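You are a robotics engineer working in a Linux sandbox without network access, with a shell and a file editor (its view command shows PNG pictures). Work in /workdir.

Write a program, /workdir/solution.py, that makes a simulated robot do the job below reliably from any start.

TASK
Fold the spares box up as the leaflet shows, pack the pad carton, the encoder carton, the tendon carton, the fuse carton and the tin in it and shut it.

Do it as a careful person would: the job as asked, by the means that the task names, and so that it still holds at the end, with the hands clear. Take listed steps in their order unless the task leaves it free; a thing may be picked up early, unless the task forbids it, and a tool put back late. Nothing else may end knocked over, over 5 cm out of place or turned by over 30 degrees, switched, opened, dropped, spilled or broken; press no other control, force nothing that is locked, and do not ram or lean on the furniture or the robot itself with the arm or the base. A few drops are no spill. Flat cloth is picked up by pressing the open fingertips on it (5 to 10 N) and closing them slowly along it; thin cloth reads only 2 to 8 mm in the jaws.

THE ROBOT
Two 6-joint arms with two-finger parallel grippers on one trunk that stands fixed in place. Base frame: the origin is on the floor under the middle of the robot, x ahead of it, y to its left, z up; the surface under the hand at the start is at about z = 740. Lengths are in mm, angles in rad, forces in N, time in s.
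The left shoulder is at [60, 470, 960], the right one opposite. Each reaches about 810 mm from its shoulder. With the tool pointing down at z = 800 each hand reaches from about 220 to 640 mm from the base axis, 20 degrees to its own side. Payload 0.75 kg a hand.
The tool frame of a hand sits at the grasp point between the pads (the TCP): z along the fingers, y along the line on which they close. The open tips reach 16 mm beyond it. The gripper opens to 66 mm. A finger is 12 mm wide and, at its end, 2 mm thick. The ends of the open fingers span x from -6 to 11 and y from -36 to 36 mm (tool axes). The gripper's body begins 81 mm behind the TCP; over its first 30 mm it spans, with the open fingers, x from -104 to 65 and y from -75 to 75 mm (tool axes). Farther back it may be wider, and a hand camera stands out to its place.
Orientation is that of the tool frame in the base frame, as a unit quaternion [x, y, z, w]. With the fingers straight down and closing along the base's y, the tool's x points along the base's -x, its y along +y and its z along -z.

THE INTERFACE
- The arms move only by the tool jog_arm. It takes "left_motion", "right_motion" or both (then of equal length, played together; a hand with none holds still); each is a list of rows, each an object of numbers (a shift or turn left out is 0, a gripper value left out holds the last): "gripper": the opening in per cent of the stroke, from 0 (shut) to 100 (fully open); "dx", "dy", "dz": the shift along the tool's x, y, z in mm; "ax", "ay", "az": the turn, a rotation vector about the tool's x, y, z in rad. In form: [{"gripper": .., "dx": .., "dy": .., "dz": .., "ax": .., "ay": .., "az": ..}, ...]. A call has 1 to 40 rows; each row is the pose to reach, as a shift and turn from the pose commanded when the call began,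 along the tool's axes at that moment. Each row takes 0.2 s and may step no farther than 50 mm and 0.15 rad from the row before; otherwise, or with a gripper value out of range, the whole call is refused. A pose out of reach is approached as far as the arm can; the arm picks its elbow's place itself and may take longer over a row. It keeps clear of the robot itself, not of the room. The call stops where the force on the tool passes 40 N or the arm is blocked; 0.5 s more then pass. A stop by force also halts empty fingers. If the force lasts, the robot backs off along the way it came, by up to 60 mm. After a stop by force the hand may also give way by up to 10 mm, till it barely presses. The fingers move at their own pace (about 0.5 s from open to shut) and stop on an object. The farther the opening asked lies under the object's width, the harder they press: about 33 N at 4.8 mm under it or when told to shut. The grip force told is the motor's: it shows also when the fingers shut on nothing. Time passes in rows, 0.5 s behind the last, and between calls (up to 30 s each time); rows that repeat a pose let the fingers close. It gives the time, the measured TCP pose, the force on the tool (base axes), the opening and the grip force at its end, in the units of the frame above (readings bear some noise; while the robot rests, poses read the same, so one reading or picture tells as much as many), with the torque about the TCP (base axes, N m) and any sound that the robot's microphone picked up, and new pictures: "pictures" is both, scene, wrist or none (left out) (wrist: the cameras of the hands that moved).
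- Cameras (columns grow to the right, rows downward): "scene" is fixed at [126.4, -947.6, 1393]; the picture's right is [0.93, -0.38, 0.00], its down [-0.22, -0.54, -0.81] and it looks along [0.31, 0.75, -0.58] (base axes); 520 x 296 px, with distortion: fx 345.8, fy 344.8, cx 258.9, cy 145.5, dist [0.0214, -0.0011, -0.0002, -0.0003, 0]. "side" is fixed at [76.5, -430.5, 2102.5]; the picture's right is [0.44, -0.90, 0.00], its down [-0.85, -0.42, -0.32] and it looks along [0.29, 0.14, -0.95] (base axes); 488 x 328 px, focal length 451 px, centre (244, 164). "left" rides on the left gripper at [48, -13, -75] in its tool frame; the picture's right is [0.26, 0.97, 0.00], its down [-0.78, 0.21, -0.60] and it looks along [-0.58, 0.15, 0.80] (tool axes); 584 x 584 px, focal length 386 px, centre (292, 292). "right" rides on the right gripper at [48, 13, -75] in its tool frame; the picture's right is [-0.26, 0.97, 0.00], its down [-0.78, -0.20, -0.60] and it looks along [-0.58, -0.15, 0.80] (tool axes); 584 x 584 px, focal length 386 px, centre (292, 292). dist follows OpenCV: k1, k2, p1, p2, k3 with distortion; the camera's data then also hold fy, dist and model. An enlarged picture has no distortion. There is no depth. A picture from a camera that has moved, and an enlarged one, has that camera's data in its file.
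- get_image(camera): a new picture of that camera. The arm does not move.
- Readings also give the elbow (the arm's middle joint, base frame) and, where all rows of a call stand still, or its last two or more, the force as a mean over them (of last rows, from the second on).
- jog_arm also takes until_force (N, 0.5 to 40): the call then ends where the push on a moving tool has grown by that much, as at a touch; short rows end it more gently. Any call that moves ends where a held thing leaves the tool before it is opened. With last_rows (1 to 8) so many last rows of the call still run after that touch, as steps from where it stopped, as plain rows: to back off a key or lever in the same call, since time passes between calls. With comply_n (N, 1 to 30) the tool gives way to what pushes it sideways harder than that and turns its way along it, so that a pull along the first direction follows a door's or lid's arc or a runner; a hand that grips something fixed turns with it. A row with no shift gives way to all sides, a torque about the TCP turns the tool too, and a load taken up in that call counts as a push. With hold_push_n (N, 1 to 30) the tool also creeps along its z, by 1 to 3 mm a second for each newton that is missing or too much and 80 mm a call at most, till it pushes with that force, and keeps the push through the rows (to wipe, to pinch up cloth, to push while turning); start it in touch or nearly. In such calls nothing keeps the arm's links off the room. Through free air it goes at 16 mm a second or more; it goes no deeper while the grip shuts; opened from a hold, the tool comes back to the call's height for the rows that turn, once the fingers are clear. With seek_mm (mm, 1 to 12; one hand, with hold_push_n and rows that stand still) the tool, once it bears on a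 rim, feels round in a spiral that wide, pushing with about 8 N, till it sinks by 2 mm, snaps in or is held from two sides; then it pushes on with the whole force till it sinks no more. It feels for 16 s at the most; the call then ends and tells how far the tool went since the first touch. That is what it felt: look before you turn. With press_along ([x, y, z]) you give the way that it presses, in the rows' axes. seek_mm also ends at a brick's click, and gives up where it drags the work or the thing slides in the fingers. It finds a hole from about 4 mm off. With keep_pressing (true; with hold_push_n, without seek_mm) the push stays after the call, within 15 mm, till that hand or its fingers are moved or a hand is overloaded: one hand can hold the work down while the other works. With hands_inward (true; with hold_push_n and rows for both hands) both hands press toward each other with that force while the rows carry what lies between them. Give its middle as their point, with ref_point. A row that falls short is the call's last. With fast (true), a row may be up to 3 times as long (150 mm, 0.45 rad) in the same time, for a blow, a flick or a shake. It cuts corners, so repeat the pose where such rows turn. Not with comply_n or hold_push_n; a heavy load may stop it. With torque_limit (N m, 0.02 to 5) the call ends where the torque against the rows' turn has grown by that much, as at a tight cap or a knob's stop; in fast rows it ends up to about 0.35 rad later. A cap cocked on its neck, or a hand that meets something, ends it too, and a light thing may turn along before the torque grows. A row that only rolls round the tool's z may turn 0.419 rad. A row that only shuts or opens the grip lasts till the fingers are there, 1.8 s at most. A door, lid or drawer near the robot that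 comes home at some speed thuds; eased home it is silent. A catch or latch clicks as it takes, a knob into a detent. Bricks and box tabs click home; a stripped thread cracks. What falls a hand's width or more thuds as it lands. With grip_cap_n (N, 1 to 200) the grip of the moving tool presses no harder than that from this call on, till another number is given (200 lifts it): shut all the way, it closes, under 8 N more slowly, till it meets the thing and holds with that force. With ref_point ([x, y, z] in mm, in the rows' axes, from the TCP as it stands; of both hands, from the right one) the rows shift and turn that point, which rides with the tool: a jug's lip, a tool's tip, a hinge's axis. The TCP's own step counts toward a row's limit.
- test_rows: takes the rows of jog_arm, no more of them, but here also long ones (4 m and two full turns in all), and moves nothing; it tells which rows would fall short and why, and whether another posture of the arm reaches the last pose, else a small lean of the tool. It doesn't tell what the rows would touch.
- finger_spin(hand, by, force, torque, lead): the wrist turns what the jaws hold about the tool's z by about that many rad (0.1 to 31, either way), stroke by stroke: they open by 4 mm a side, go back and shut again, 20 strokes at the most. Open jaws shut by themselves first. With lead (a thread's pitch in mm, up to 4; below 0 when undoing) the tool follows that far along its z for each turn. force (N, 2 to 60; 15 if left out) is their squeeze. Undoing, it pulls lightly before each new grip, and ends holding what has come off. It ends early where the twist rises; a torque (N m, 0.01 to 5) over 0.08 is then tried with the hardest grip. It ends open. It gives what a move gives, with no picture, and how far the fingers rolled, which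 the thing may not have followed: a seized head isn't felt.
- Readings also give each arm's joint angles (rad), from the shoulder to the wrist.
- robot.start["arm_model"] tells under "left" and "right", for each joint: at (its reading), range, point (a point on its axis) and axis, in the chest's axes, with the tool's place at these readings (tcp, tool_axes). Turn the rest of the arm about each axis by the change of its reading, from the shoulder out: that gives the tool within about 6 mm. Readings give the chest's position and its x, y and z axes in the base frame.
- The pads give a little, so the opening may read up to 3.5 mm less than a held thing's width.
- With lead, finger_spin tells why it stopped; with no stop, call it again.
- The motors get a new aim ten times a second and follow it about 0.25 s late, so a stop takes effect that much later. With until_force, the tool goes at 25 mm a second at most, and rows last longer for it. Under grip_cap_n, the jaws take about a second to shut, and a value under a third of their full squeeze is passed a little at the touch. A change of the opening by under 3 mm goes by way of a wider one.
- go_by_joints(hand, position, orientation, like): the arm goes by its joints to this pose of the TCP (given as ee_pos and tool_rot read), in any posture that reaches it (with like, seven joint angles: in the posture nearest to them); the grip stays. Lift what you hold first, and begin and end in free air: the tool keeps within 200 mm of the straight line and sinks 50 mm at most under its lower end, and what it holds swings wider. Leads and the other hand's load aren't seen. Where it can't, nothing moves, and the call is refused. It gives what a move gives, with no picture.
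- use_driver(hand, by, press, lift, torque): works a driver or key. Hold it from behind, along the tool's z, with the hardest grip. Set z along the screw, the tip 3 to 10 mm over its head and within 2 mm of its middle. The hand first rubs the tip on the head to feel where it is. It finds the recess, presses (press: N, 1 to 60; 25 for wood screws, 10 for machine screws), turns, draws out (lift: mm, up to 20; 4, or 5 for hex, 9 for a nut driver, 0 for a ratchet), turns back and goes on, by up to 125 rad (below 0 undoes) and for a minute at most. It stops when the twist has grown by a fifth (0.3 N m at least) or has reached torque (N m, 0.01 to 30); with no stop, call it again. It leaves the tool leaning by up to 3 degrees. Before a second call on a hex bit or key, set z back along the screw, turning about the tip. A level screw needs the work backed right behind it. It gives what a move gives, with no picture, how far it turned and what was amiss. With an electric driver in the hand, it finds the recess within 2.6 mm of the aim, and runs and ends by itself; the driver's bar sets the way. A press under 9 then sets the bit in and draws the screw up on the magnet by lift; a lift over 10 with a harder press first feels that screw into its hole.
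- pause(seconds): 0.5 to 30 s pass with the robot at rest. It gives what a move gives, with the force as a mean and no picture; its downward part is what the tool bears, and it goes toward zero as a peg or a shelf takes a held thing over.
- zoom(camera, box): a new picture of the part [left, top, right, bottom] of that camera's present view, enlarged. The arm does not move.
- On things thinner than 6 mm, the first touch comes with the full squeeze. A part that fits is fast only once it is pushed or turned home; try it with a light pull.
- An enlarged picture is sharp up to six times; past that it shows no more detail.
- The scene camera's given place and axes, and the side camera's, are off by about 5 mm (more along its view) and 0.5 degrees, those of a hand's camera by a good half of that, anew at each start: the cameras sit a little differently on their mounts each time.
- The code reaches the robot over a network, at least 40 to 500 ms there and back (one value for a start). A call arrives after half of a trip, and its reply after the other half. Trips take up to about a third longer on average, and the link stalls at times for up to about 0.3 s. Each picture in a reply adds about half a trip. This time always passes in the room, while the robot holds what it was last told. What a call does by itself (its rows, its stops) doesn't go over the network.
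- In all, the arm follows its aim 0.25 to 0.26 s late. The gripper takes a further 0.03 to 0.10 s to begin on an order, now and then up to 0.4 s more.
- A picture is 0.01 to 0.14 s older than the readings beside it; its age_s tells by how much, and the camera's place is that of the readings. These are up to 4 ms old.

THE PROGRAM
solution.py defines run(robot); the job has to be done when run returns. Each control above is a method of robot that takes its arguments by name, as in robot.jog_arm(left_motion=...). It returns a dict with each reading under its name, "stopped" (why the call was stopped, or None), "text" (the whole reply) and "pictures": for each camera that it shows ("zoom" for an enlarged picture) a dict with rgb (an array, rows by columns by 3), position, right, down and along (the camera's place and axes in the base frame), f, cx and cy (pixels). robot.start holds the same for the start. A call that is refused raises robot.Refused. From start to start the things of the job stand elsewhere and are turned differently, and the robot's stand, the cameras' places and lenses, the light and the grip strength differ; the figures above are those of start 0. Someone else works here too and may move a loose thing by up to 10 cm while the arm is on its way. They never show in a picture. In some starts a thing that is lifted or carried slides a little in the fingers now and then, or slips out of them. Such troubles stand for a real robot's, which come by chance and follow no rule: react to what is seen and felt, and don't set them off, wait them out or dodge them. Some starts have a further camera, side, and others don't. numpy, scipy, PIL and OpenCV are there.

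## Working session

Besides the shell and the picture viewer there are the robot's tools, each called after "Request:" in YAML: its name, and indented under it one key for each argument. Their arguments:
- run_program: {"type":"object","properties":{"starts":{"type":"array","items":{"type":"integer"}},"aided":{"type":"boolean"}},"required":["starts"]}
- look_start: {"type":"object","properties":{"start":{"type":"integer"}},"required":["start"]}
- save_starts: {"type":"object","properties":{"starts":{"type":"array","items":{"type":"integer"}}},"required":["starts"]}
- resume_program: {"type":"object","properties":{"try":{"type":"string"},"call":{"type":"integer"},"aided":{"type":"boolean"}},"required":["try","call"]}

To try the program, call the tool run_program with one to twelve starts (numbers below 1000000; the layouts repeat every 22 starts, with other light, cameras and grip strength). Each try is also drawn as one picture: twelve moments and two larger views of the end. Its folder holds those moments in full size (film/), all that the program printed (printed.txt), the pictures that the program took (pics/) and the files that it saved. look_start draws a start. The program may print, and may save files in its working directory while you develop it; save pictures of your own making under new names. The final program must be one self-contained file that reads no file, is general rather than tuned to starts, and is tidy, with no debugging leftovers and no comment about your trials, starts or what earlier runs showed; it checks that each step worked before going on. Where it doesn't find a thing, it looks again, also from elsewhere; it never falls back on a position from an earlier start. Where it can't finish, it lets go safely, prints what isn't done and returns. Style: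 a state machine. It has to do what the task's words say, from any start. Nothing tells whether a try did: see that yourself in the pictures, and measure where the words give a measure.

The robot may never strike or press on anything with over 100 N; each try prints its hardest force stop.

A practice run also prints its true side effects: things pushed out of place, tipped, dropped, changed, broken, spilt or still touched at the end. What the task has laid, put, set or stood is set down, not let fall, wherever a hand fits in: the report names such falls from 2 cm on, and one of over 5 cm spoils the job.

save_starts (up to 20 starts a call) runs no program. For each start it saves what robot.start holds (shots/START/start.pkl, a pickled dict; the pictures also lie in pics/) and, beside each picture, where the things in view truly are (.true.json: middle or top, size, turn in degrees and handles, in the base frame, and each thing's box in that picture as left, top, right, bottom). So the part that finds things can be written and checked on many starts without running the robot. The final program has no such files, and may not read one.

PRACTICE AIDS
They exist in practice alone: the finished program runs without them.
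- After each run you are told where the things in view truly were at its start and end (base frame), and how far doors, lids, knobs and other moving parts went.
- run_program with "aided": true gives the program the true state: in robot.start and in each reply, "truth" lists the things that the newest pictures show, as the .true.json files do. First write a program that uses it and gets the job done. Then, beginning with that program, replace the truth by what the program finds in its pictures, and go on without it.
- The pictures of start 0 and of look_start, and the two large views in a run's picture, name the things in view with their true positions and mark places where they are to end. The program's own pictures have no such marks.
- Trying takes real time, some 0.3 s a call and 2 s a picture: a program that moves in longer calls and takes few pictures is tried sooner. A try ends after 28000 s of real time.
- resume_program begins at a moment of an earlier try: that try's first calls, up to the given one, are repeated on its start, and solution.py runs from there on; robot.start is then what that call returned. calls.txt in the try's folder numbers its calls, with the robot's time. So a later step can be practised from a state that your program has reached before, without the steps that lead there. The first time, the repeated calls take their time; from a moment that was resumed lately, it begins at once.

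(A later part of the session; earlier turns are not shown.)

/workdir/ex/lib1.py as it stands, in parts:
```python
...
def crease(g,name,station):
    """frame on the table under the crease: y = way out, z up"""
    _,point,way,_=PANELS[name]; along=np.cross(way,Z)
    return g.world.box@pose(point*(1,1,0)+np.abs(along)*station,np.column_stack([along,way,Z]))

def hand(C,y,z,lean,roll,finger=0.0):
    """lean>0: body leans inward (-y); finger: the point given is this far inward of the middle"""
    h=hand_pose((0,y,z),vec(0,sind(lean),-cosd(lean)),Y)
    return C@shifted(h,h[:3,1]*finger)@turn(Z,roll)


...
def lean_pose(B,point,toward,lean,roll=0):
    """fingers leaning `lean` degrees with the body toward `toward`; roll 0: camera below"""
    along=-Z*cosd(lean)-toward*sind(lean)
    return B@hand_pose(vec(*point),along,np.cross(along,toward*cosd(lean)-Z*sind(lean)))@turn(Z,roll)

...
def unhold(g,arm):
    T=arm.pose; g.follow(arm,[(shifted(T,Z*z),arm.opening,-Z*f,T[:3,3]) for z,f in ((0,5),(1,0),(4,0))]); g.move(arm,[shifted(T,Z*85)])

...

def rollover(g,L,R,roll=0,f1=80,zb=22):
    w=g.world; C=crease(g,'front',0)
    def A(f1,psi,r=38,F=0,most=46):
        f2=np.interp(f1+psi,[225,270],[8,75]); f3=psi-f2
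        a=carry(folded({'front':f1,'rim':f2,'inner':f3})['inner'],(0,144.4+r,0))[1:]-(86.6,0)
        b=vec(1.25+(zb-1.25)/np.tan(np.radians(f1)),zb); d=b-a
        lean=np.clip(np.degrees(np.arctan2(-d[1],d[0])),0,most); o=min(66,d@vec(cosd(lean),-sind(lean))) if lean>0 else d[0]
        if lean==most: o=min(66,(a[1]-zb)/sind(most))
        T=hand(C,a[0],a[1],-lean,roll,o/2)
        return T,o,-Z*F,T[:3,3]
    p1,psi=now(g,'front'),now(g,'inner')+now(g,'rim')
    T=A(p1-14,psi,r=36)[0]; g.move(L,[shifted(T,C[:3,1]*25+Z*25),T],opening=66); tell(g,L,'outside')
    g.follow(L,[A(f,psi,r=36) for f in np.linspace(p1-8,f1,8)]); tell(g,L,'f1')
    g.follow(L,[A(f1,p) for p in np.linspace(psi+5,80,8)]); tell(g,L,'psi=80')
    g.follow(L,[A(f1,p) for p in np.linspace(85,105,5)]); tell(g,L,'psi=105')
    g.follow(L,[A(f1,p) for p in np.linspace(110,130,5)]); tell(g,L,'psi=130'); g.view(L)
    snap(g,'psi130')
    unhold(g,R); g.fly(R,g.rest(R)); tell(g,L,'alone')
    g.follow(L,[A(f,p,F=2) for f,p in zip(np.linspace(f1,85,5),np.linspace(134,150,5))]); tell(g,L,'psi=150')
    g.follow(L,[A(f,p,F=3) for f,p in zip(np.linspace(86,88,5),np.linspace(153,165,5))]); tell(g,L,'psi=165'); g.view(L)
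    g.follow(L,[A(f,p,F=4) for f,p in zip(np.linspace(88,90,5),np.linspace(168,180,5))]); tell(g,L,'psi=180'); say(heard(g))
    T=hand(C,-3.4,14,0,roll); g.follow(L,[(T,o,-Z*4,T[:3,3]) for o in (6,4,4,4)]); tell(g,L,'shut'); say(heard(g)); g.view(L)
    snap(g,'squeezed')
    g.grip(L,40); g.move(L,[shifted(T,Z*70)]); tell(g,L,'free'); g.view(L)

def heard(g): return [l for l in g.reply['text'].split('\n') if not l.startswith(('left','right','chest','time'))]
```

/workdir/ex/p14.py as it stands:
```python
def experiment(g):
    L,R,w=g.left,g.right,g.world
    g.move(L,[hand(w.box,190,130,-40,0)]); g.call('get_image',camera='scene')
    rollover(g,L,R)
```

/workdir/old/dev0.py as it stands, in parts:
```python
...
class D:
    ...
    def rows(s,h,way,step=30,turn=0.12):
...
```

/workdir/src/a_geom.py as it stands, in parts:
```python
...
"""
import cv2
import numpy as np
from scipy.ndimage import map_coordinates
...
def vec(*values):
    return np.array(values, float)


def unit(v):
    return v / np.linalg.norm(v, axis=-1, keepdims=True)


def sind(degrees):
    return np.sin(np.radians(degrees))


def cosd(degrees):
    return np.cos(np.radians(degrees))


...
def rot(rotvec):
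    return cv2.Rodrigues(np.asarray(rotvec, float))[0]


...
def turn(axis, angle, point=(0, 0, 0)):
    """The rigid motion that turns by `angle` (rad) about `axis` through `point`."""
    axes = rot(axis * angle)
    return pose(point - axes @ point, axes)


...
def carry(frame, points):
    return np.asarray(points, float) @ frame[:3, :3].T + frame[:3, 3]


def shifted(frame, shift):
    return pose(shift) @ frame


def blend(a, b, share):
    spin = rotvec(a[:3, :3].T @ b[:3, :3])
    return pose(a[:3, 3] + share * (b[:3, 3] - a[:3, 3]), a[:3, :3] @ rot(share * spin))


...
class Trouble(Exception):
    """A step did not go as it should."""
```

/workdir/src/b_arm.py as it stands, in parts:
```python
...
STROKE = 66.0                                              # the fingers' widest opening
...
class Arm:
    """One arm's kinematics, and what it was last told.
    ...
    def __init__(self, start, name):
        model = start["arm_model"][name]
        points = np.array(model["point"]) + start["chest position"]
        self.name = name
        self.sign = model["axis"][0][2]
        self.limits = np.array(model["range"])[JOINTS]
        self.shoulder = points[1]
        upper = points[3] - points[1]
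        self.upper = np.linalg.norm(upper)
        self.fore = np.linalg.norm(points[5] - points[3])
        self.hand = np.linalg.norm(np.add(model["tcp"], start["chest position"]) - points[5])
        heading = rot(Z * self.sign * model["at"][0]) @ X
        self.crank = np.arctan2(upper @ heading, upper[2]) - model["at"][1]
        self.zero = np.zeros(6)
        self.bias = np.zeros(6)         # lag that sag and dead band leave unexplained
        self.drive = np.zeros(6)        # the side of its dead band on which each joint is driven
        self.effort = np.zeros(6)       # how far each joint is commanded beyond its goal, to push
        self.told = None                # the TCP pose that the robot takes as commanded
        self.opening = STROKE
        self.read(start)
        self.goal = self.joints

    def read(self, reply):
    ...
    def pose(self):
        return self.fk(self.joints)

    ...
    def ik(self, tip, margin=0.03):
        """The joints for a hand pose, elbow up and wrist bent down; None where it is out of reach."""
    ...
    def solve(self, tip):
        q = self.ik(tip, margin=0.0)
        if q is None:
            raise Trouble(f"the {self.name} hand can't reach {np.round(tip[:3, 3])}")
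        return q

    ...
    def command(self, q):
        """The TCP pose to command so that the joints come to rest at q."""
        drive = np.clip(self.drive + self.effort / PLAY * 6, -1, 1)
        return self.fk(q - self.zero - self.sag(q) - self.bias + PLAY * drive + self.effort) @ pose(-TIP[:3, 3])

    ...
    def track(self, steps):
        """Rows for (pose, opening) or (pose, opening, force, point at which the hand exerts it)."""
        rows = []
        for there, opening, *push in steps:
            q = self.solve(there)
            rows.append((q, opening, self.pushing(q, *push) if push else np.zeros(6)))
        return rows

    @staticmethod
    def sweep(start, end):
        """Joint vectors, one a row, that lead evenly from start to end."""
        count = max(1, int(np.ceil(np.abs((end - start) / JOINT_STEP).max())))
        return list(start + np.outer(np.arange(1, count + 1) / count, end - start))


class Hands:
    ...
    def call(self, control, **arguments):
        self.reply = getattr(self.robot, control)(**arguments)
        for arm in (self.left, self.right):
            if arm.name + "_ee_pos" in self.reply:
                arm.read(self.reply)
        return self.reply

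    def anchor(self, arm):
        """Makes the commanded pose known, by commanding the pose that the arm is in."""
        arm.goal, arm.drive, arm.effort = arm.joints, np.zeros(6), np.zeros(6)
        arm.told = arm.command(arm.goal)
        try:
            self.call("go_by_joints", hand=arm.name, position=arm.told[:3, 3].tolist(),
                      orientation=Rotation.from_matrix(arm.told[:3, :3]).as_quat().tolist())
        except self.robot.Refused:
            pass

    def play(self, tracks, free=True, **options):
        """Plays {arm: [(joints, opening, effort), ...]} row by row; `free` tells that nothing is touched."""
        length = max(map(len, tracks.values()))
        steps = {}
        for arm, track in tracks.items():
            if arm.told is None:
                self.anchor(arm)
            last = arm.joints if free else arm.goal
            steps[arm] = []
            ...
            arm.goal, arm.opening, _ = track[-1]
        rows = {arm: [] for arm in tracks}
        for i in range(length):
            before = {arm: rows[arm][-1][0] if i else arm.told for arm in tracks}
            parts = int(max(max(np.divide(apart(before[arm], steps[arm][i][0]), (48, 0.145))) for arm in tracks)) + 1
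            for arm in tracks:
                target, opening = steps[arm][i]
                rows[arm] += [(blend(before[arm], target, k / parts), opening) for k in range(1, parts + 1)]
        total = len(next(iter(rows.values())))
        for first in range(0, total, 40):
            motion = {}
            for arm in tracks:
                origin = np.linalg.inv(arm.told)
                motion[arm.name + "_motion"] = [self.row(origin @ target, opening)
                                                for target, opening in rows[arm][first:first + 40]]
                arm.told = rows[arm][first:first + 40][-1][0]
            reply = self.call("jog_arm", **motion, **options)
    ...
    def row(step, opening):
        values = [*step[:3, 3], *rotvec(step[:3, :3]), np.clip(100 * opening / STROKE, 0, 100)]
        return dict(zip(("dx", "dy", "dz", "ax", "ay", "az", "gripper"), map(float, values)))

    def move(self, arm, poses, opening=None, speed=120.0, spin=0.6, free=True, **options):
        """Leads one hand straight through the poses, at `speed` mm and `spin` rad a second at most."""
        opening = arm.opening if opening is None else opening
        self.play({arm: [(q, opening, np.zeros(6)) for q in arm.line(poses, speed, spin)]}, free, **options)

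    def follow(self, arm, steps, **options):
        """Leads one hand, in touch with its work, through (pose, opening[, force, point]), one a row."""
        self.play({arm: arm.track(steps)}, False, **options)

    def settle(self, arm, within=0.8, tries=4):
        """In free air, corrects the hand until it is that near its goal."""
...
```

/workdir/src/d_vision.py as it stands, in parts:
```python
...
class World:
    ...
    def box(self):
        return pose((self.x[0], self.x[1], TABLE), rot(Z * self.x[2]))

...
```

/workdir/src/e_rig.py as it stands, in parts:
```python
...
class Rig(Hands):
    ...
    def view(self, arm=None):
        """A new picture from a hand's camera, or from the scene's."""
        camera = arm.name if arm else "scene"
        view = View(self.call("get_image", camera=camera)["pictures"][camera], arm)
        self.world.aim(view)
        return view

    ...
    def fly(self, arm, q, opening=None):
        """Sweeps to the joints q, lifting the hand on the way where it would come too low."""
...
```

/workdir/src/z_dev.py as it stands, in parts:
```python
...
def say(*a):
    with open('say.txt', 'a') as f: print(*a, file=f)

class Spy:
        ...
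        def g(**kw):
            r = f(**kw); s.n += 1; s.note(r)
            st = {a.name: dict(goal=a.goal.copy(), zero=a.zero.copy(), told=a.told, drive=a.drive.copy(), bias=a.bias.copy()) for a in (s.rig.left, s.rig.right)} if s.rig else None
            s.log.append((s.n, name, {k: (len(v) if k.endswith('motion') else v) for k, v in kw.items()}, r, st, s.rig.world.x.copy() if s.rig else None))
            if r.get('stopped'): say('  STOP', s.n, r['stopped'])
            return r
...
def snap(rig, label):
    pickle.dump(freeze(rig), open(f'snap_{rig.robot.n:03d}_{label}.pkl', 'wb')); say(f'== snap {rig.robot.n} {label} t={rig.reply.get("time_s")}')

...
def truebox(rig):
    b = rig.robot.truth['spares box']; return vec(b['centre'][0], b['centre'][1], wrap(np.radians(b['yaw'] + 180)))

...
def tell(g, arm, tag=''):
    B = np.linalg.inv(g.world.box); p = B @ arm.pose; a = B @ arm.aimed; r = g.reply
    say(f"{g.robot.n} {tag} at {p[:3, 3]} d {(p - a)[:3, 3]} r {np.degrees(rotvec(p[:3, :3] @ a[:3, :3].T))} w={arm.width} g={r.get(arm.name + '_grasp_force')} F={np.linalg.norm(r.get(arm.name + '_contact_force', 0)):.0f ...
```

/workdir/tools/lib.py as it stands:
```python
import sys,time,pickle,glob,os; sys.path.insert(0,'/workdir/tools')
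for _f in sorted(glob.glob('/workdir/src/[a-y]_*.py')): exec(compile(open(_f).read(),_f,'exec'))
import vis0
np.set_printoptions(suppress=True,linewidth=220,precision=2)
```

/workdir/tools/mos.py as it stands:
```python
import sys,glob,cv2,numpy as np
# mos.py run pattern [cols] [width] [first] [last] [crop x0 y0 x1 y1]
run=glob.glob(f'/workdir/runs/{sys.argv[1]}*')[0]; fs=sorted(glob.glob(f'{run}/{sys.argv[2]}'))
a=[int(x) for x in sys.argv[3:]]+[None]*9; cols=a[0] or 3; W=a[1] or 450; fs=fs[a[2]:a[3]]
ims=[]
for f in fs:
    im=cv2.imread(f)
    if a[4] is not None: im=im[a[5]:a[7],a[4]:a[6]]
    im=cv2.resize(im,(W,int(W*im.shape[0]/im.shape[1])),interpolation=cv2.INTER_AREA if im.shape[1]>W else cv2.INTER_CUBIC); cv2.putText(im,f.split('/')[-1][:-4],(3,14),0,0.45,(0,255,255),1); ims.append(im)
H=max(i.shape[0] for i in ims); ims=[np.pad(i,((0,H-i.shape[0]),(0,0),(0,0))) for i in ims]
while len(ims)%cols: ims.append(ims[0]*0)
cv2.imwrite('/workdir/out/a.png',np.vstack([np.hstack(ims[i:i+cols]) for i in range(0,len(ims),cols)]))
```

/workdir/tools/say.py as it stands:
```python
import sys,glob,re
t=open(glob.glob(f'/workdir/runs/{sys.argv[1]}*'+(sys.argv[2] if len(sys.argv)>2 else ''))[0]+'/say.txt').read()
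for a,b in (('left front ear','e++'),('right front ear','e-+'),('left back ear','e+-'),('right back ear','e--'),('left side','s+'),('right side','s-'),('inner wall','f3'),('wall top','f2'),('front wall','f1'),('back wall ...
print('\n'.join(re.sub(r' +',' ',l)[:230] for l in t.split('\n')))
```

Request:
resume_program:
  try: "041_start14"
  call: 274
  aided: true

```text
start 14: the program ran to its end; ended at 512 s after 7 calls; force stops 0; side effects: spares box is still touched; spares box front is still touched; spares box inner is still touched; picture: runs/042_start14/film.png
truly, at the start (base frame, mm): spares box middle [352.0, -164.0, 741.0], turned -176.0 degrees; pad carton middle [352.0, 107.0, 749.0], turned 105.0 degrees; spares box inside top [352.0, -166.0, 743.0], turned -176.0 degrees; encoder carton middle [333.0, 206.0, 750.0], turned 29.0 degrees; tendon carton middle [562.0, 183.0, 749.0], turned -138.0 degrees; fuse carton middle [433.0, 133.0, 749.0], turned 119.0 degrees; tin middle [636.0, 120.0, 749.0], turned 178.0 degrees; spares box right side middle [245.0, -172.0, 741.0], turned to -0.0 degrees (shut 90.0, open 0.0); spares box front wall middle [343.0, -52.0, 741.0], turned to -0.0 degrees (shut 90.0, open 0.0); spares box right front ear middle [237.0, -60.0, 741.0], turned to -0.0 degrees (shut 90.0, open 0.0); spares box wall top middle [341.0, -23.0, 741.0], turned to -0.0 degrees (shut 90.0, open 0.0); spares box back wall middle [361.0, -276.0, 741.0], turned to -0.0 degrees (shut 90.0, open 0.0); spares box left side middle [459.0, -155.0, 741.0], turned to -0.0 degrees (shut 90.0, open 0.0); spares box inner wall middle [339.0, 5.0, 741.0], turned to -0.0 degrees (shut 90.0, open 0.0); spares box right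 back ear middle [254.0, -284.0, 741.0], turned to 0.0 degrees (shut 90.0, open 0.0); spares box left front ear middle [450.0, -43.0, 741.0], turned to -0.0 degrees (shut 90.0, open 0.0)
truly, at the end (base frame, mm): spares box middle [366.0, -115.0, 741.0], turned -177.0 degrees; pad carton middle [437.0, 203.0, 749.0], turned 105.0 degrees; spares box inside top [366.0, -117.0, 743.0], turned -177.0 degrees; encoder carton middle [333.0, 206.0, 750.0], turned 29.0 degrees; tendon carton middle [562.0, 183.0, 749.0], turned -138.0 degrees; fuse carton middle [433.0, 133.0, 749.0], turned 119.0 degrees; tin middle [636.0, 120.0, 749.0], turned 178.0 degrees; spares box wall top middle [361.0, -28.0, 796.0], turned to 9.4 degrees (shut 90.0, open 0.0); spares box inner wall middle [363.0, -53.0, 793.0], turned to 96.5 degrees (shut 90.0, open 0.0); spares box front wall middle [361.0, -28.0, 767.0], turned to 88.8 degrees (shut 90.0, open 0.0); spares box left front ear middle [417.0, -29.0, 770.0], turned to 89.4 degrees (shut 90.0, open 0.0); spares box back wall middle [372.0, -227.0, 742.0], turned to 0.1 degrees (shut 90.0, open 0.0); spares box left back ear middle [427.0, -197.0, 770.0], turned to 85.5 degrees (shut 90.0, open 0.0); spares box right front ear middle [306.0, -35.0, 770.0], turned to 89.4 degrees (shut 90.0, open 0.0); spares box right back ear middle [315.0, -204.0, 770.0], turned to 85.9 degrees (shut 90.0, open 0.0); spares box left side middle [450.0, -110.0, 767.0], turned to 83.3 degrees (shut 90.0, open 0.0)
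truly, parts that move: spares box right side turns from 90 (shut) to 0 (open) degrees: -0 at the start, -0 to 90.5 on the way, 84.4 at the end; spares box front wall turns from 90 (shut) to 0 (open) degrees: -0 at the start, -4.9 to 88.8 on the way, 88.8 at the end; spares box right front ear turns from 90 (shut) to 0 (open) degrees: -0 at the start, -0 to 89.4 on the way, 89.4 at the end; spares box wall top turns from 90 (shut) to 0 (open) degrees: -0 at the start, -1.1 to 12.8 on the way, 9.4 at the end; spares box back wall turns from 90 (shut) to 0 (open) degrees: -0 at the start, -1.3 to 0.2 on the way, 0.1 at the end; spares box left side turns from 90 (shut) to 0 (open) degrees: -0 at the start, -0 to 90 on the way, 83.3 at the end; spares box inner wall turns from 90 (shut) to 0 (open) degrees: -0 at the start, -0 to 96.5 on the way, 96.5 at the end; spares box right back ear turns from 90 (shut) to 0 (open) degrees: 0 at the start, -9.8 to 150.3 on the way, 85.9 at the end
```

```bash
cd /workdir; python3 tools/say.py 042 | grep -v ' got\| 75 at'
```

```text
277 outside at [ -1.1 176. 39.2] d [-1.1 1.7 -0.7] r [ 0.1 0.1 -0.1] w=66.2 g=0.0 F=10 | f3=33.2 f2=1.4 e+-=85.5 e--=85.9 f1=39.8 s+=81.9 s-=84.4 e++=81.7 | box [366,-115,741] -177.0
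278 f1 at [ 1.5 106.2 68.7] d [1.5 1.4 0.9] r [ 0.2 0.1 -0.4] w=66.1 g=0.1 F=12 | f3=40.1 f2=3.5 f1=73.6 e--=85.9 e+-=85.5 e++=85.9 e-+=86.9 s+=80.5 | box [366,-115,741] -177.0
279 psi=80 at [ 1.2 82.8 52.6] d [ 1.2 -0.6 3.9] r [-0.3 0.2 0.1] w=66.2 g=0.0 F=11 | f2=10.0 f3=65.3 f1=77.4 e++=86.8 e--=85.9 e+-=85.5 e-+=87.5 s+=80.5 | box [366,-115,741] -177.0
280 psi=105 at [ 1.8 74.9 42.6] d [1.8 0.3 3.5] r [-0.4 -0.1 0.2] w=48.8 g=2.5 F=16 | f2=11.4 f3=89.1 f1=75.6 e++=86.4 e-+=87.2 e+-=85.5 e--=85.9 s+=80.4 | box [366,-115,741] -177.0
 STOP 281 stopped in row 5 (left hand): the held thing left the tool; the commanded pose is now the measured one
Traceback (most recent call last):
 File "solution.py", line 797, in run
 try: experiment(rig)
 File "solution.py", line 1055, in experiment
 rollover(g,L,R)
 File "solution.py", line 1041, in rollover
 g.follow(L,[A(f1,p) for p in np.linspace(110,130,5)]); tell(g,L,'psi=130'); g.view(L)
 File "solution.py", line 311, in follow
 self.play({arm: arm.track(steps)}, False, **options)
 File "solution.py", line 297, in play
 raise Trouble(reply["stopped"] or next(l for l in reply["text"].split("\n") if "out of reach" in l))
<run_path>.Trouble: stopped in row 5 (left hand): the held thing left the tool; the commanded pose is now the measured one

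== snap 281 end t=512.4
```

```bash
cd /workdir && python3 - <<'E'
s=open('src/b_arm.py').read()
a=s.index("        total = len(next(iter(rows.values())))"); b=s.index("    @staticmethod\n    def row")
s=s[:a]+'''        total, first = len(next(iter(rows.values()))), 0
        while first < total:
            motion = {}
            for arm in tracks:
                chunk = rows[arm][first:first + 40]
                origin = np.linalg.inv(arm.told)
                motion[arm.name + "_motion"] = [self.row(origin @ target, opening) for target, opening in chunk]
                arm.told = chunk[-1][0]
            reply = self.call("jog_arm", **motion, **options)
            fault = reply["stopped"] or "out of reach" * ("out of reach" in reply["text"])
            if not fault:
                first += 40
                continue
            for arm in tracks:
                arm.told, arm.known = arm.tcp, False
            if not (loose and "held thing" in fault):
                for arm in tracks:
                    arm.goal, arm.effort = arm.joints, np.zeros(6)
                raise Trouble(fault)
            first += int(re.search(r"row (\\d+)", fault)[1]) - 1
            for arm in tracks:
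                rows[arm].insert(first, (blend(arm.told, rows[arm][first][0], 0.5), rows[arm][first][1]))
            total += 1

'''+s[b:]
s=s.replace("def play(self, tracks, free=True, **options):","def play(self, tracks, free=True, loose=False, **options):")
s=s.replace("        arm.told = arm.command(arm.goal)\n","        arm.told, arm.known = arm.command(arm.goal), True\n")
s=s.replace("        self.opening = STROKE\n","        self.known = False              # whether `told` is known exactly\n        self.opening = STROKE\n")
open('src/b_arm.py','w').write(s)
s=open('src/a_geom.py').read().replace("import cv2\n","import re\n\nimport cv2\n",1); open('src/a_geom.py','w').write(s)
s=open('ex/lib1.py').read()
a=s.index("def rollover"); t=s[a:]
t=t.replace("def rollover(g,L,R,roll=0,f1=80,zb=22):","def rollover(g,L,R,roll=0,f1=80,zb=22,stage=0):\n    follow=lambda a,st,**k: g.follow(a,st,loose=True,**k)")
t=t.replace("g.follow(L","follow(L")
lines=t.split('\n'); i=[k for k,l in enumerate(lines) if "tell(g,L,'outside')" in l][0]
lines[i:i+5]=['    if stage<1:']+['    '+l for l in lines[i:i+4]]+[lines[i+4].replace('110,130,5','118,130,3')]
open('ex/lib1.py','w').write(s[:a]+'\n'.join(lines))
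open('ex/p14.py','w').write('''def experiment(g):
    L,R,w=g.left,g.right,g.world
    L.told=L.tcp; g.call('get_image',camera='left')
    rollover(g,L,R,stage=1)
''')
E
./b ex/p14.py 042 281
```

```text
1072 lines
```

Request:
resume_program:
  try: "042_start14"
  call: 281
  aided: true

```text
start 14: the program ran to its end; ended at 529 s after 15 calls; force stops 0; side effects: spares box front is still touched; spares box inner is still touched; picture: runs/043_start14/film.png
truly, at the start (base frame, mm): spares box middle [352.0, -164.0, 741.0], turned -176.0 degrees; pad carton middle [352.0, 107.0, 749.0], turned 105.0 degrees; spares box inside top [352.0, -166.0, 743.0], turned -176.0 degrees; encoder carton middle [333.0, 206.0, 750.0], turned 29.0 degrees; tendon carton middle [562.0, 183.0, 749.0], turned -138.0 degrees; fuse carton middle [433.0, 133.0, 749.0], turned 119.0 degrees; tin middle [636.0, 120.0, 749.0], turned 178.0 degrees; spares box right side middle [245.0, -172.0, 741.0], turned to -0.0 degrees (shut 90.0, open 0.0); spares box front wall middle [343.0, -52.0, 741.0], turned to -0.0 degrees (shut 90.0, open 0.0); spares box right front ear middle [237.0, -60.0, 741.0], turned to -0.0 degrees (shut 90.0, open 0.0); spares box wall top middle [341.0, -23.0, 741.0], turned to -0.0 degrees (shut 90.0, open 0.0); spares box back wall middle [361.0, -276.0, 741.0], turned to -0.0 degrees (shut 90.0, open 0.0); spares box left side middle [459.0, -155.0, 741.0], turned to -0.0 degrees (shut 90.0, open 0.0); spares box inner wall middle [339.0, 5.0, 741.0], turned to -0.0 degrees (shut 90.0, open 0.0); spares box right back ear middle [254.0, -284.0, 741.0], turned to 0.0 degrees (shut 90.0, open 0.0); spares box left front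 ear middle [450.0, -43.0, 741.0], turned to -0.0 degrees (shut 90.0, open 0.0)
truly, at the end (base frame, mm): spares box middle [365.0, -98.0, 814.0], turned -176.0 degrees; pad carton middle [437.0, 203.0, 749.0], turned 105.0 degrees; spares box inside top [365.0, -99.0, 816.0], turned -176.0 degrees; encoder carton middle [333.0, 206.0, 750.0], turned 29.0 degrees; tendon carton middle [562.0, 183.0, 749.0], turned -138.0 degrees; fuse carton middle [433.0, 133.0, 749.0], turned 119.0 degrees; tin middle [636.0, 120.0, 749.0], turned 178.0 degrees; spares box inner wall middle [360.0, -32.0, 861.0], turned to 104.2 degrees (shut 90.0, open 0.0); spares box wall top middle [358.0, -11.0, 873.0], turned to 25.1 degrees (shut 90.0, open 0.0); spares box left side middle [448.0, -93.0, 841.0], turned to 87.1 degrees (shut 90.0, open 0.0); spares box right side middle [282.0, -105.0, 839.0], turned to 87.1 degrees (shut 90.0, open 0.0); spares box left back ear middle [425.0, -180.0, 837.0], turned to 85.1 degrees (shut 90.0, open 0.0); spares box right back ear middle [317.0, -188.0, 836.0], turned to 85.4 degrees (shut 90.0, open 0.0); spares box back wall middle [373.0, -209.0, 808.0], turned to -2.0 degrees (shut 90.0, open 0.0); spares box lid flap middle [388.0, -417.0, 787.0], turned to 0.1 degrees (shut 90.0, open 0.0); spares box right lid wing middle [284.0, -326.0, 796.0], turned to 0.2 degrees (shut 90.0, open 0.0)
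truly, parts that move: spares box right side turns from 90 (shut) to 0 (open) degrees: -0 at the start, -0 to 87.1 on the way, 87.1 at the end; spares box front wall turns from 90 (shut) to 0 (open) degrees: -0 at the start, -0 to 90.5 on the way, 84.8 at the end; spares box right front ear turns from 90 (shut) to 0 (open) degrees: -0 at the start, -0 to 89.4 on the way, 89.4 at the end; spares box wall top turns from 90 (shut) to 0 (open) degrees: -0 at the start, -0 to 43.1 on the way, 25.1 at the end; spares box back wall turns from 90 (shut) to 0 (open) degrees: -0 at the start, -2 to 0.2 on the way, -2 at the end; spares box left side turns from 90 (shut) to 0 (open) degrees: -0 at the start, -0 to 87.1 on the way, 87.1 at the end; spares box inner wall turns from 90 (shut) to 0 (open) degrees: -0 at the start, -0 to 126.1 on the way, 104.2 at the end; spares box right back ear turns from 90 (shut) to 0 (open) degrees: 0 at the start, 0 to 85.9 on the way, 85.4 at the end
```

```bash
cd /workdir; python3 tools/say.py 043 | grep -v ' got\| 75 at'
```

```text
283 psi=130 at [ 4. 72.5 45.4] d [ 4. -4.4 14.3] r [-1.5 -0.7 0.4] w=34.4 g=0.2 F=13 | f2=8.5 f3=92.1 f1=88.4 e++=89.3 e+-=85.5 e--=85.9 s+=83.3 s-=83.7 | box [366,-115,741] -177.0
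== snap 284 psi130 t=None
287 alone at [ 4.2 71.8 45.5] d [ 4.2 -5. 14.3] r [-1.4 -1. 0.1] w=34.4 g=0.9 F=11 | f2=8.5 f3=91.4 f1=89.0 e++=89.5 s+=83.3 s-=83.7 e+-=85.5 e--=85.9 | box [366,-115,741] -177.0
288 psi=150 at [ 3.2 76.8 37.5] d [ 3.2 -1.1 12.5] r [-1.4 -0.8 0.6] w=24.8 g=1.9 F=12 | f2=10.7 f3=125.7 f1=90.0 e++=89.6 s+=85.4 s-=85.4 e+-=85.4 e--=85.7 | box [365,-115,741] -177.0
289 psi=165 at [ 2.7 77.8 34. ] d [ 2.7 -2.1 13.2] r [-1. -0.7 -0. ] w=19.4 g=7.0 F=21 | f2=22.8 f3=126.1 f1=90.4 e++=89.9 s+=86.2 s-=86.2 e+-=85.3 e--=85.7 | box [365,-113,741] -177.0
291 psi=180 at [ 2.9 79. 33.9] d [ 2.9 -4.3 17.9] r [-1.2 -1. -0.2] w=14.6 g=29.1 F=22 | f2=32.8 f3=125.8 f1=90.5 e++=89.9 s+=86.7 s-=86.7 e+-=85.3 e--=85.7 | box [365,-113,741] -177.0
['stops so far: 2, the hardest at 40 N']
292 shut at [ 3.4 79.3 32.3] d [ 3.4 -3.9 18.3] r [-1.4 -1. -0.3] w=12.0 g=21.4 F=18 | f2=42.7 f3=124.1 f1=90.5 e++=89.9 s+=87.0 s-=87.0 e+-=85.3 e--=85.7 | box [366,-114,741] -177.0
['stops so far: 2, the hardest at 40 N']
== snap 293 squeezed t=None
295 free at [ 2.7 83.2 91.2] d [2.7 0. 7.2] r [-1.1 -0.7 0.2] w=41.4 g=4.7 F=8 | f3=104.2 f1=84.8 f2=25.1 e++=89.0 s+=87.1 s-=87.1 e+-=85.1 e--=85.4 bk=-2.0 | box [365,-98,814] -176.0 tilt 3
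== snap 296 end t=None
```

```bash
cd /workdir && python3 - <<'E'
s=open('src/b_arm.py').read()
s=s.replace('''            for arm in tracks:
                arm.told, arm.known = arm.tcp, False
            if not (loose and "held thing" in fault):
                for arm in tracks:
                    arm.goal, arm.effort = arm.joints, np.zeros(6)
                raise Trouble(fault)
            first += int(re.search(r"row (\\d+)", fault)[1]) - 1
            for arm in tracks:
''','''            if not (loose and "held thing" in fault):
                for arm in tracks:
                    arm.told, arm.goal = None, arm.joints
                raise Trouble(fault)
            first += int(re.search(r"row (\\d+)", fault)[1]) - 1
            for arm in tracks:
                planned = arm.goal, arm.drive, arm.effort
                self.anchor(arm)
                arm.goal, arm.drive, arm.effort = planned
''').replace("arm.told, arm.known = arm.command(arm.goal), True","arm.told = arm.command(arm.goal)").replace("        self.known = False              # whether `told` is known exactly\n","")
open('src/b_arm.py','w').write(s)
open('ex/p14.py','w').write('''def experiment(g):
    L,R,w=g.left,g.right,g.world
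    g.anchor(L); tell(g,L,'anchored'); C=crease(g,'front',0)
    follow=lambda st,**k: g.follow(L,st,loose=True,**k)
    def S(z,o,F=0,cmd=None): T=hand(C,1.25-o/2,z,0,0); return T,o if cmd is None else cmd,-Z*F,T[:3,3]
    follow([S(30,18),S(26,18),S(20,18,2),S(14,18,3),S(12,18,3)]); tell(g,L,'down')
    follow([S(12,o,3) for o in (15,12,9,9)]); tell(g,L,'9'); say(heard(g))
    follow([S(12,8,3,0)]*5); tell(g,L,'shut'); say(heard(g)); g.view(L); snap(g,'shut')
    follow([S(12,o,2) for o in (14,20,20)]); tell(g,L,'20'); say(heard(g))
    follow([S(12,o,2) for o in (30,40,50,66)]); tell(g,L,'66'); g.view(L)
    g.move(L,[S(80,66)[0]]); tell(g,L,'up'); g.view(L)
''')
E
./b ex/p14.py 043 293
```

```text
1079 lines
```

Request:
resume_program:
  try: "043_start14"
  call: 293
  aided: true

```text
start 14: the program ran to its end; ended at 534 s after 6 calls; force stops 0; side effects: spares box is still touched; spares box front is still touched; spares box inner is still touched; picture: runs/044_start14/film.png
truly, at the start (base frame, mm): spares box middle [352.0, -164.0, 741.0], turned -176.0 degrees; pad carton middle [352.0, 107.0, 749.0], turned 105.0 degrees; spares box inside top [352.0, -166.0, 743.0], turned -176.0 degrees; encoder carton middle [333.0, 206.0, 750.0], turned 29.0 degrees; tendon carton middle [562.0, 183.0, 749.0], turned -138.0 degrees; fuse carton middle [433.0, 133.0, 749.0], turned 119.0 degrees; tin middle [636.0, 120.0, 749.0], turned 178.0 degrees; spares box right side middle [245.0, -172.0, 741.0], turned to -0.0 degrees (shut 90.0, open 0.0); spares box front wall middle [343.0, -52.0, 741.0], turned to -0.0 degrees (shut 90.0, open 0.0); spares box right front ear middle [237.0, -60.0, 741.0], turned to -0.0 degrees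 (shut 90.0, open 0.0); spares box wall top middle [341.0, -23.0, 741.0], turned to -0.0 degrees (shut 90.0, open 0.0); spares box back wall middle [361.0, -276.0, 741.0], turned to -0.0 degrees (shut 90.0, open 0.0); spares box left side middle [459.0, -155.0, 741.0], turned to -0.0 degrees (shut 90.0, open 0.0); spares box inner wall middle [339.0, 5.0, 741.0], turned to -0.0 degrees (shut 90.0, open 0.0); spares box right back ear middle [254.0, -284.0, 741.0], turned to 0.0 degrees (shut 90.0, open 0.0); spares box left front ear middle [450.0, -43.0, 741.0], turned to -0.0 degrees (shut 90.0, open 0.0)
truly, at the end (base frame, mm): spares box middle [362.0, -106.0, 741.0], turned -176.0 degrees; pad carton middle [437.0, 203.0, 749.0], turned 105.0 degrees; spares box inside top [362.0, -108.0, 743.0], turned -176.0 degrees; encoder carton middle [333.0, 206.0, 750.0], turned 29.0 degrees; tendon carton middle [562.0, 183.0, 749.0], turned -138.0 degrees; fuse carton middle [433.0, 133.0, 749.0], turned 119.0 degrees; tin middle [636.0, 120.0, 749.0], turned 178.0 degrees; spares box front wall middle [356.0, -20.0, 767.0], turned to 89.8 degrees (shut 90.0, open 0.0); spares box inner wall middle [357.0, -31.0, 773.0], turned to 117.5 degrees (shut 90.0, open 0.0); spares box wall top middle [356.0, -23.0, 795.0], turned to 48.1 degrees (shut 90.0, open 0.0); spares box left side middle [444.0, -101.0, 767.0], turned to 87.7 degrees (shut 90.0, open 0.0); spares box right side middle [280.0, -112.0, 767.0], turned to 87.7 degrees (shut 90.0, open 0.0); spares box left back ear middle [422.0, -188.0, 768.0], turned to 84.5 degrees (shut 90.0, open 0.0); spares box right back ear middle [314.0, -196.0, 768.0], turned to 84.9 degrees (shut 90.0, open 0.0); spares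 box back wall middle [370.0, -218.0, 741.0], turned to 0.0 degrees (shut 90.0, open 0.0); spares box lid flap middle [384.0, -427.0, 742.0], turned to 0.2 degrees (shut 90.0, open 0.0)
truly, parts that move: spares box right side turns from 90 (shut) to 0 (open) degrees: -0 at the start, -0 to 87.7 on the way, 87.7 at the end; spares box front wall turns from 90 (shut) to 0 (open) degrees: -0 at the start, -0 to 90.6 on the way, 89.8 at the end; spares box right front ear turns from 90 (shut) to 0 (open) degrees: -0 at the start, -0 to -0 on the way, -0 at the end; spares box wall top turns from 90 (shut) to 0 (open) degrees: -0 at the start, -0 to 58.5 on the way, 48.1 at the end; spares box back wall turns from 90 (shut) to 0 (open) degrees: -0 at the start, -1.6 to 0.1 on the way, 0 at the end; spares box left side turns from 90 (shut) to 0 (open) degrees: -0 at the start, -0 to 87.7 on the way, 87.7 at the end; spares box inner wall turns from 90 (shut) to 0 (open) degrees: -0 at the start, -0 to 126.1 on the way, 117.5 at the end; spares box right back ear turns from 90 (shut) to 0 (open) degrees: 0 at the start, 0 to 85.9 on the way, 84.9 at the end
```

```bash
cd /workdir; python3 tools/say.py 044 | grep -v ' got\| 75 at'
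```

```text
294 anchored at [ 3.9 79.5 31.7] d [ 0.5 0.1 -0.5] r [-0. -0. 0.1] w=8.9 g=30.6 F=15 | f2=52.0 f3=123.9 f1=90.6 e++=90.0 s+=87.4 s-=87.4 e+-=85.3 e--=85.6 bk=-1.6 | box [367,-117,743] -176.0 tilt 1
295 down at [-1.1 83.7 4.6] d [-1.1 4.9 -7.4] r [0.7 0.7 0.2] w=18.9 g=1.4 F=8 | f1=90.2 f3=120.8 f2=46.1 e++=89.8 s+=87.4 s-=87.5 e+-=84.7 e--=85.0 | box [364,-108,742] -176.0
296 9 at [-1.3 85.5 2. ] d [ -1.3 2.2 -10. ] r [0.3 0.4 0.2] w=10.5 g=10.8 F=9 | f1=90.5 f3=121.4 f2=55.6 e++=90.0 s+=87.6 s-=87.6 e+-=84.6 e--=85.0 | box [364,-109,742] -176.0
['stops so far: 2, the hardest at 40 N']
297 shut at [-1.7 87.8 2.2] d [-1.7 4. -9.8] r [ 0.6 0.6 -0. ] w=8.2 g=26.1 F=22 | f1=90.5 f3=120.9 f2=58.5 e++=90.0 s+=87.7 s-=87.7 e+-=84.6 e--=85.0 | box [363,-108,742] -176.0
['stops so far: 2, the hardest at 40 N']
== snap 298 shut t=None
299 20 at [-2.4 84.5 2.5] d [-2.4 6.7 -9.5] r [1.4 0.8 0. ] w=20.2 g=2.3 F=12 | f1=89.8 f3=117.5 f2=48.1 e++=89.6 s+=87.7 s-=87.7 e+-=84.5 e--=84.9 | box [362,-106,741] -176.0
['stops so far: 2, the hardest at 40 N']
Traceback (most recent call last):
 File "solution.py", line 810, in run
 try: experiment(rig)
 File "solution.py", line 1076, in experiment
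 follow([S(12,o,2) for o in (30,40,50,66)]); tell(g,L,'66'); g.view(L)
 File "solution.py", line 1070, in <lambda>
 follow=lambda st,**k: g.follow(L,st,loose=True,**k)
 File "solution.py", line 324, in follow
 self.play({arm: arm.track(steps)}, False, **options)
 File "solution.py", line 230, in track
 q = self.solve(there)
 File "solution.py", line 189, in solve
 raise Trouble(f"the {self.name} hand can't reach {np.round(tip[:3, 3])}")
<run_path>.Trouble: the left hand can't reach [367. -45. 752.]

== snap 299 end t=534.3
```

```bash
cd /workdir
cat > ex/p14.py <<'E'
def experiment(g):
    L,R,w=g.left,g.right,g.world
    g.anchor(L); G=np.linalg.inv(w.box)@L.aimed; w.x[:3]=truebox(g)+(3.5,1.5,0); G=np.linalg.inv(w.box)@L.aimed; say(G[:3,3])
    w.x[:2]=(370,-45); g.move(L,[w.box@G],free=False,speed=40); tell(g,L,'dragged'); w.x[:3]=truebox(g)+(3.5,1.5,0); C=crease(g,'front',0)
    follow=lambda st,**k: g.follow(L,st,loose=True,**k)
    def S(z,o,F=0,cmd=None,p=20): T=turn(w.box[:3,1],np.radians(p),carry(C,(0,0,z)))@hand(C,1.25-o/2,z,0,0); return T,o if cmd is None else cmd,-Z*F,T[:3,3]
    follow([S(6,16,p=p) for p in (0,0,4,8,12,16,20)]+[S(6,o) for o in (11,10,10)]); tell(g,L,'leaned'); snap(g,'leaned')
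    T=lean_pose(w.box,(-52,81,57),unit(vec(-0.5,-0.87,0)),40,np.pi); p=T[:3,3]
    g.fly(R,R.solve(shifted(T,Z*50+vec(-20,-35,0))),0); g.view(R); g.move(R,[shifted(T,Z*15)],speed=60); g.settle(R,1.5,2); g.view(R)
    g.follow(R,[(shifted(T,Z*z),0,-Z*f,p) for z,f in ((8,0),(4,0),(2,0),(0,0),(0,2))]); tell(g,R,'touch'); say(heard(g))
    for F in (5,9,13):
        g.follow(R,[(shifted(T,-Z*3),0,-Z*F,p)]*3); tell(g,R,'press %d'%F); say(heard(g))
    g.view(R); g.view(L); snap(g,'pressed')
    follow([S(6,o) for o in (14,20,25,25)]); tell(g,L,'open')
    unhold(g,R); tell(g,R,'off'); follow([S(6,o) for o in (30,40,50,50)]); tell(g,L,'open'); g.view(L)
E
./b ex/p14.py 044 298
```

```text
1083 lines
```

Request:
resume_program:
  try: "044_start14"
  call: 298
  aided: true

```text
start 14: the program ran to its end; ended at 542 s after 5 calls; force stops 0; side effects: spares box front is still touched; spares box inner is still touched; picture: runs/045_start14/film.png
truly, at the start (base frame, mm): spares box middle [352.0, -164.0, 741.0], turned -176.0 degrees; pad carton middle [352.0, 107.0, 749.0], turned 105.0 degrees; spares box inside top [352.0, -166.0, 743.0], turned -176.0 degrees; encoder carton middle [333.0, 206.0, 750.0], turned 29.0 degrees; tendon carton middle [562.0, 183.0, 749.0], turned -138.0 degrees; fuse carton middle [433.0, 133.0, 749.0], turned 119.0 degrees; tin middle [636.0, 120.0, 749.0], turned 178.0 degrees; spares box right side middle [245.0, -172.0, 741.0], turned to -0.0 degrees (shut 90.0, open 0.0); spares box front wall middle [343.0, -52.0, 741.0], turned to -0.0 degrees (shut 90.0, open 0.0); spares box right front ear middle [237.0, -60.0, 741.0], turned to -0.0 degrees (shut 90.0, open 0.0); spares box wall top middle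 [341.0, -23.0, 741.0], turned to -0.0 degrees (shut 90.0, open 0.0); spares box back wall middle [361.0, -276.0, 741.0], turned to -0.0 degrees (shut 90.0, open 0.0); spares box left side middle [459.0, -155.0, 741.0], turned to -0.0 degrees (shut 90.0, open 0.0); spares box inner wall middle [339.0, 5.0, 741.0], turned to -0.0 degrees (shut 90.0, open 0.0); spares box right back ear middle [254.0, -284.0, 741.0], turned to 0.0 degrees (shut 90.0, open 0.0); spares box left front ear middle [450.0, -43.0, 741.0], turned to -0.0 degrees (shut 90.0, open 0.0)
truly, at the end (base frame, mm): spares box middle [364.0, -46.0, 742.0], turned -175.0 degrees; pad carton middle [437.0, 203.0, 749.0], turned 105.0 degrees; spares box inside top [364.0, -47.0, 743.0], turned -175.0 degrees; encoder carton middle [333.0, 206.0, 750.0], turned 29.0 degrees; tendon carton middle [562.0, 183.0, 749.0], turned -138.0 degrees; fuse carton middle [433.0, 133.0, 749.0], turned 119.0 degrees; tin middle [636.0, 120.0, 749.0], turned 178.0 degrees; spares box front wall middle [357.0, 41.0, 767.0], turned to 90.5 degrees (shut 90.0, open 0.0); spares box inner wall middle [357.0, 34.0, 771.0], turned to 121.1 degrees (shut 90.0, open 0.0); spares box wall top middle [357.0, 37.0, 795.0], turned to 57.6 degrees (shut 90.0, open 0.0); spares box left side middle [446.0, -39.0, 767.0], turned to 87.8 degrees (shut 90.0, open 0.0); spares box right side middle [281.0, -52.0, 767.0], turned to 87.9 degrees (shut 90.0, open 0.0); spares box left back ear middle [424.0, -127.0, 768.0], turned to 84.4 degrees (shut 90.0, open 0.0); spares box right back ear middle [317.0, -135.0, 768.0], turned to 84.8 degrees (shut 90.0, open 0.0); spares box back wall middle [373.0, -157.0, 742.0], turned to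 -0.1 degrees (shut 90.0, open 0.0); spares box lid flap middle [390.0, -366.0, 742.0], turned to 0.2 degrees (shut 90.0, open 0.0)
truly, parts that move: spares box right side turns from 90 (shut) to 0 (open) degrees: -0 at the start, -0 to 87.9 on the way, 87.9 at the end; spares box front wall turns from 90 (shut) to 0 (open) degrees: -0 at the start, -0 to 90.6 on the way, 90.5 at the end; spares box right front ear turns from 90 (shut) to 0 (open) degrees: -0 at the start, -0 to -0 on the way, -0 at the end; spares box wall top turns from 90 (shut) to 0 (open) degrees: -0 at the start, -0 to 59.5 on the way, 57.6 at the end; spares box back wall turns from 90 (shut) to 0 (open) degrees: -0 at the start, -1.6 to -0 on the way, -0.1 at the end; spares box left side turns from 90 (shut) to 0 (open) degrees: -0 at the start, -0 to 87.8 on the way, 87.8 at the end; spares box inner wall turns from 90 (shut) to 0 (open) degrees: -0 at the start, -0 to 124 on the way, 121.1 at the end; spares box right back ear turns from 90 (shut) to 0 (open) degrees: 0 at the start, 0 to 85.7 on the way, 84.8 at the end
```

```bash
cd /workdir; python3 tools/say.py 045 | grep -v ' got\| 75 at'; python3 tools/mos.py 045 'pics/*.png' 3 500
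```

```text
[ 3. 81.2 2. ]
300 dragged at [ 0.5 79.7 1.8] d [-2.6 -1.4 -0.2] r [-0.1 -0.2 0.1] w=8.4 g=25.4 F=21 | f1=90.5 f3=119.9 f2=59.5 s+=87.8 s-=87.8 e+-=84.6 e--=85.0 | box [365,-49,742] -176.0
 STOP 301 stopped in row 10 (left hand): the held thing left the tool; the commanded pose is now the measured one
 STOP 302 stopped (left hand): the held thing left the tool; the commanded pose is now the measured one
303 leaned at [-0.5 85.3 5. ] d [-0.5 2.4 -1. ] r [0.2 0.3 0.3] w=9.3 g=6.2 F=17 | f1=90.5 f3=121.1 f2=57.6 s+=87.8 s-=87.9 e+-=84.4 e--=84.8 | box [364,-46,742] -175.0
== snap 303 leaned t=542.2
Traceback (most recent call last):
 File "solution.py", line 810, in run
 try: experiment(rig)
 File "solution.py", line 1075, in experiment
 g.fly(R,R.solve(shifted(T,Z*50+vec(-20,-35,0))),0); g.view(R); g.move(R,[shifted(T,Z*15)],speed=60); g.settle(R,1.5,2); g.view(R)
 File "solution.py", line 189, in solve
 raise Trouble(f"the {self.name} hand can't reach {np.round(tip[:3, 3])}")
<run_path>.Trouble: the right hand can't reach [291. -5. 847.]

== snap 303 end t=542.2
```

```bash
cd /workdir && cat > /tmp/t.py <<'E'
exec(open('/workdir/tools/lib.py').read()); exec(open('/workdir/ex/lib1.py').read())
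st=pickle.load(open('shots/14/start.pkl','rb')); R=Arm(st,'right'); print(R.limits)
B=pose((367,-45,740),rot(Z*0.07))
for az in (180,210,240,270):
  for lean in (20,30,40):
    out=[]
    for roll in (0,np.pi/2,np.pi,-np.pi/2):
        q=R.ik(lean_pose(B,(-52,81,57),vec(cosd(az),sind(az),0),lean,roll)); out.append(None if q is None else q[3:].round(1))
    print(az,lean,*out)
E
python3 /tmp/t.py
```

```text
[[-3.05  3.05]
 [-1.82  1.22]
 [ 0.03  3.11]
 [-3.05  3.05]
 [-1.83  2.2 ]
 [-3.05  3.05]]
180 20 [-0.4  1.   1.3] [-0.4  1.   2.9] [-0.4  1.  -1.8] [-0.4  1.  -0.2]
180 30 [-0.6  1.   1.5] None [-0.6  1.  -1.6] [-0.6  1.  -0. ]
180 40 [-0.9  1.   1.8] [-0.9  0.9 -2.9] [-0.9  1.  -1.3] [-0.8  1.   0.2]
210 20 [-0.3  0.8  0.8] [-0.3  0.8  2.3] [-0.3  0.8 -2.4] [-0.3  0.8 -0.8]
210 30 [-0.6  0.6  1. ] [-0.6  0.6  2.6] [-0.6  0.6 -2.1] [-0.6  0.6 -0.5]
210 40 [-1.1  0.5  1.5] None [-1.1  0.5 -1.6] [-1.1  0.5 -0. ]
240 20 [ 0.   0.7 -0. ] [0.  0.7 1.5] None [ 0.   0.7 -1.6]
240 30 [ 0.   0.4 -0. ] [0.  0.4 1.5] None [ 0.   0.4 -1.6]
240 40 None None None None
270 20 [ 0.3  0.8 -0.8] [0.3 0.8 0.8] [0.3 0.8 2.4] [ 0.3  0.8 -2.3]
270 30 [ 0.6  0.6 -1.1] [0.6 0.6 0.5] [0.6 0.6 2. ] [ 0.6  0.6 -2.7]
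270 40 [ 1.   0.5 -1.6] [1.1 0.5 0. ] [1.1 0.5 1.5] None
```

```bash
cd /workdir && python3 - <<'E'
s=open('ex/p14.py').read()
a=s.index("    g.anchor(L)"); b=s.index("    follow=")
s=s[:a]+"    w.x[:3]=truebox(g)+(3.5,1.5,0); C=crease(g,'front',0)\n"+s[b:]
a=s.index("    follow([S(6,16"); b=s.index("    T=lean_pose")
s=s[:a]+s[b:]
s=s.replace("unit(vec(-0.5,-0.87,0)),40,np.pi","vec(cosd(215),sind(215),0),32,0").replace("(-52,81,57)","(-56,81,57)")
open('ex/p14.py','w').write(s)
E
./b ex/p14.py 045 303
```

```text
1081 lines
```

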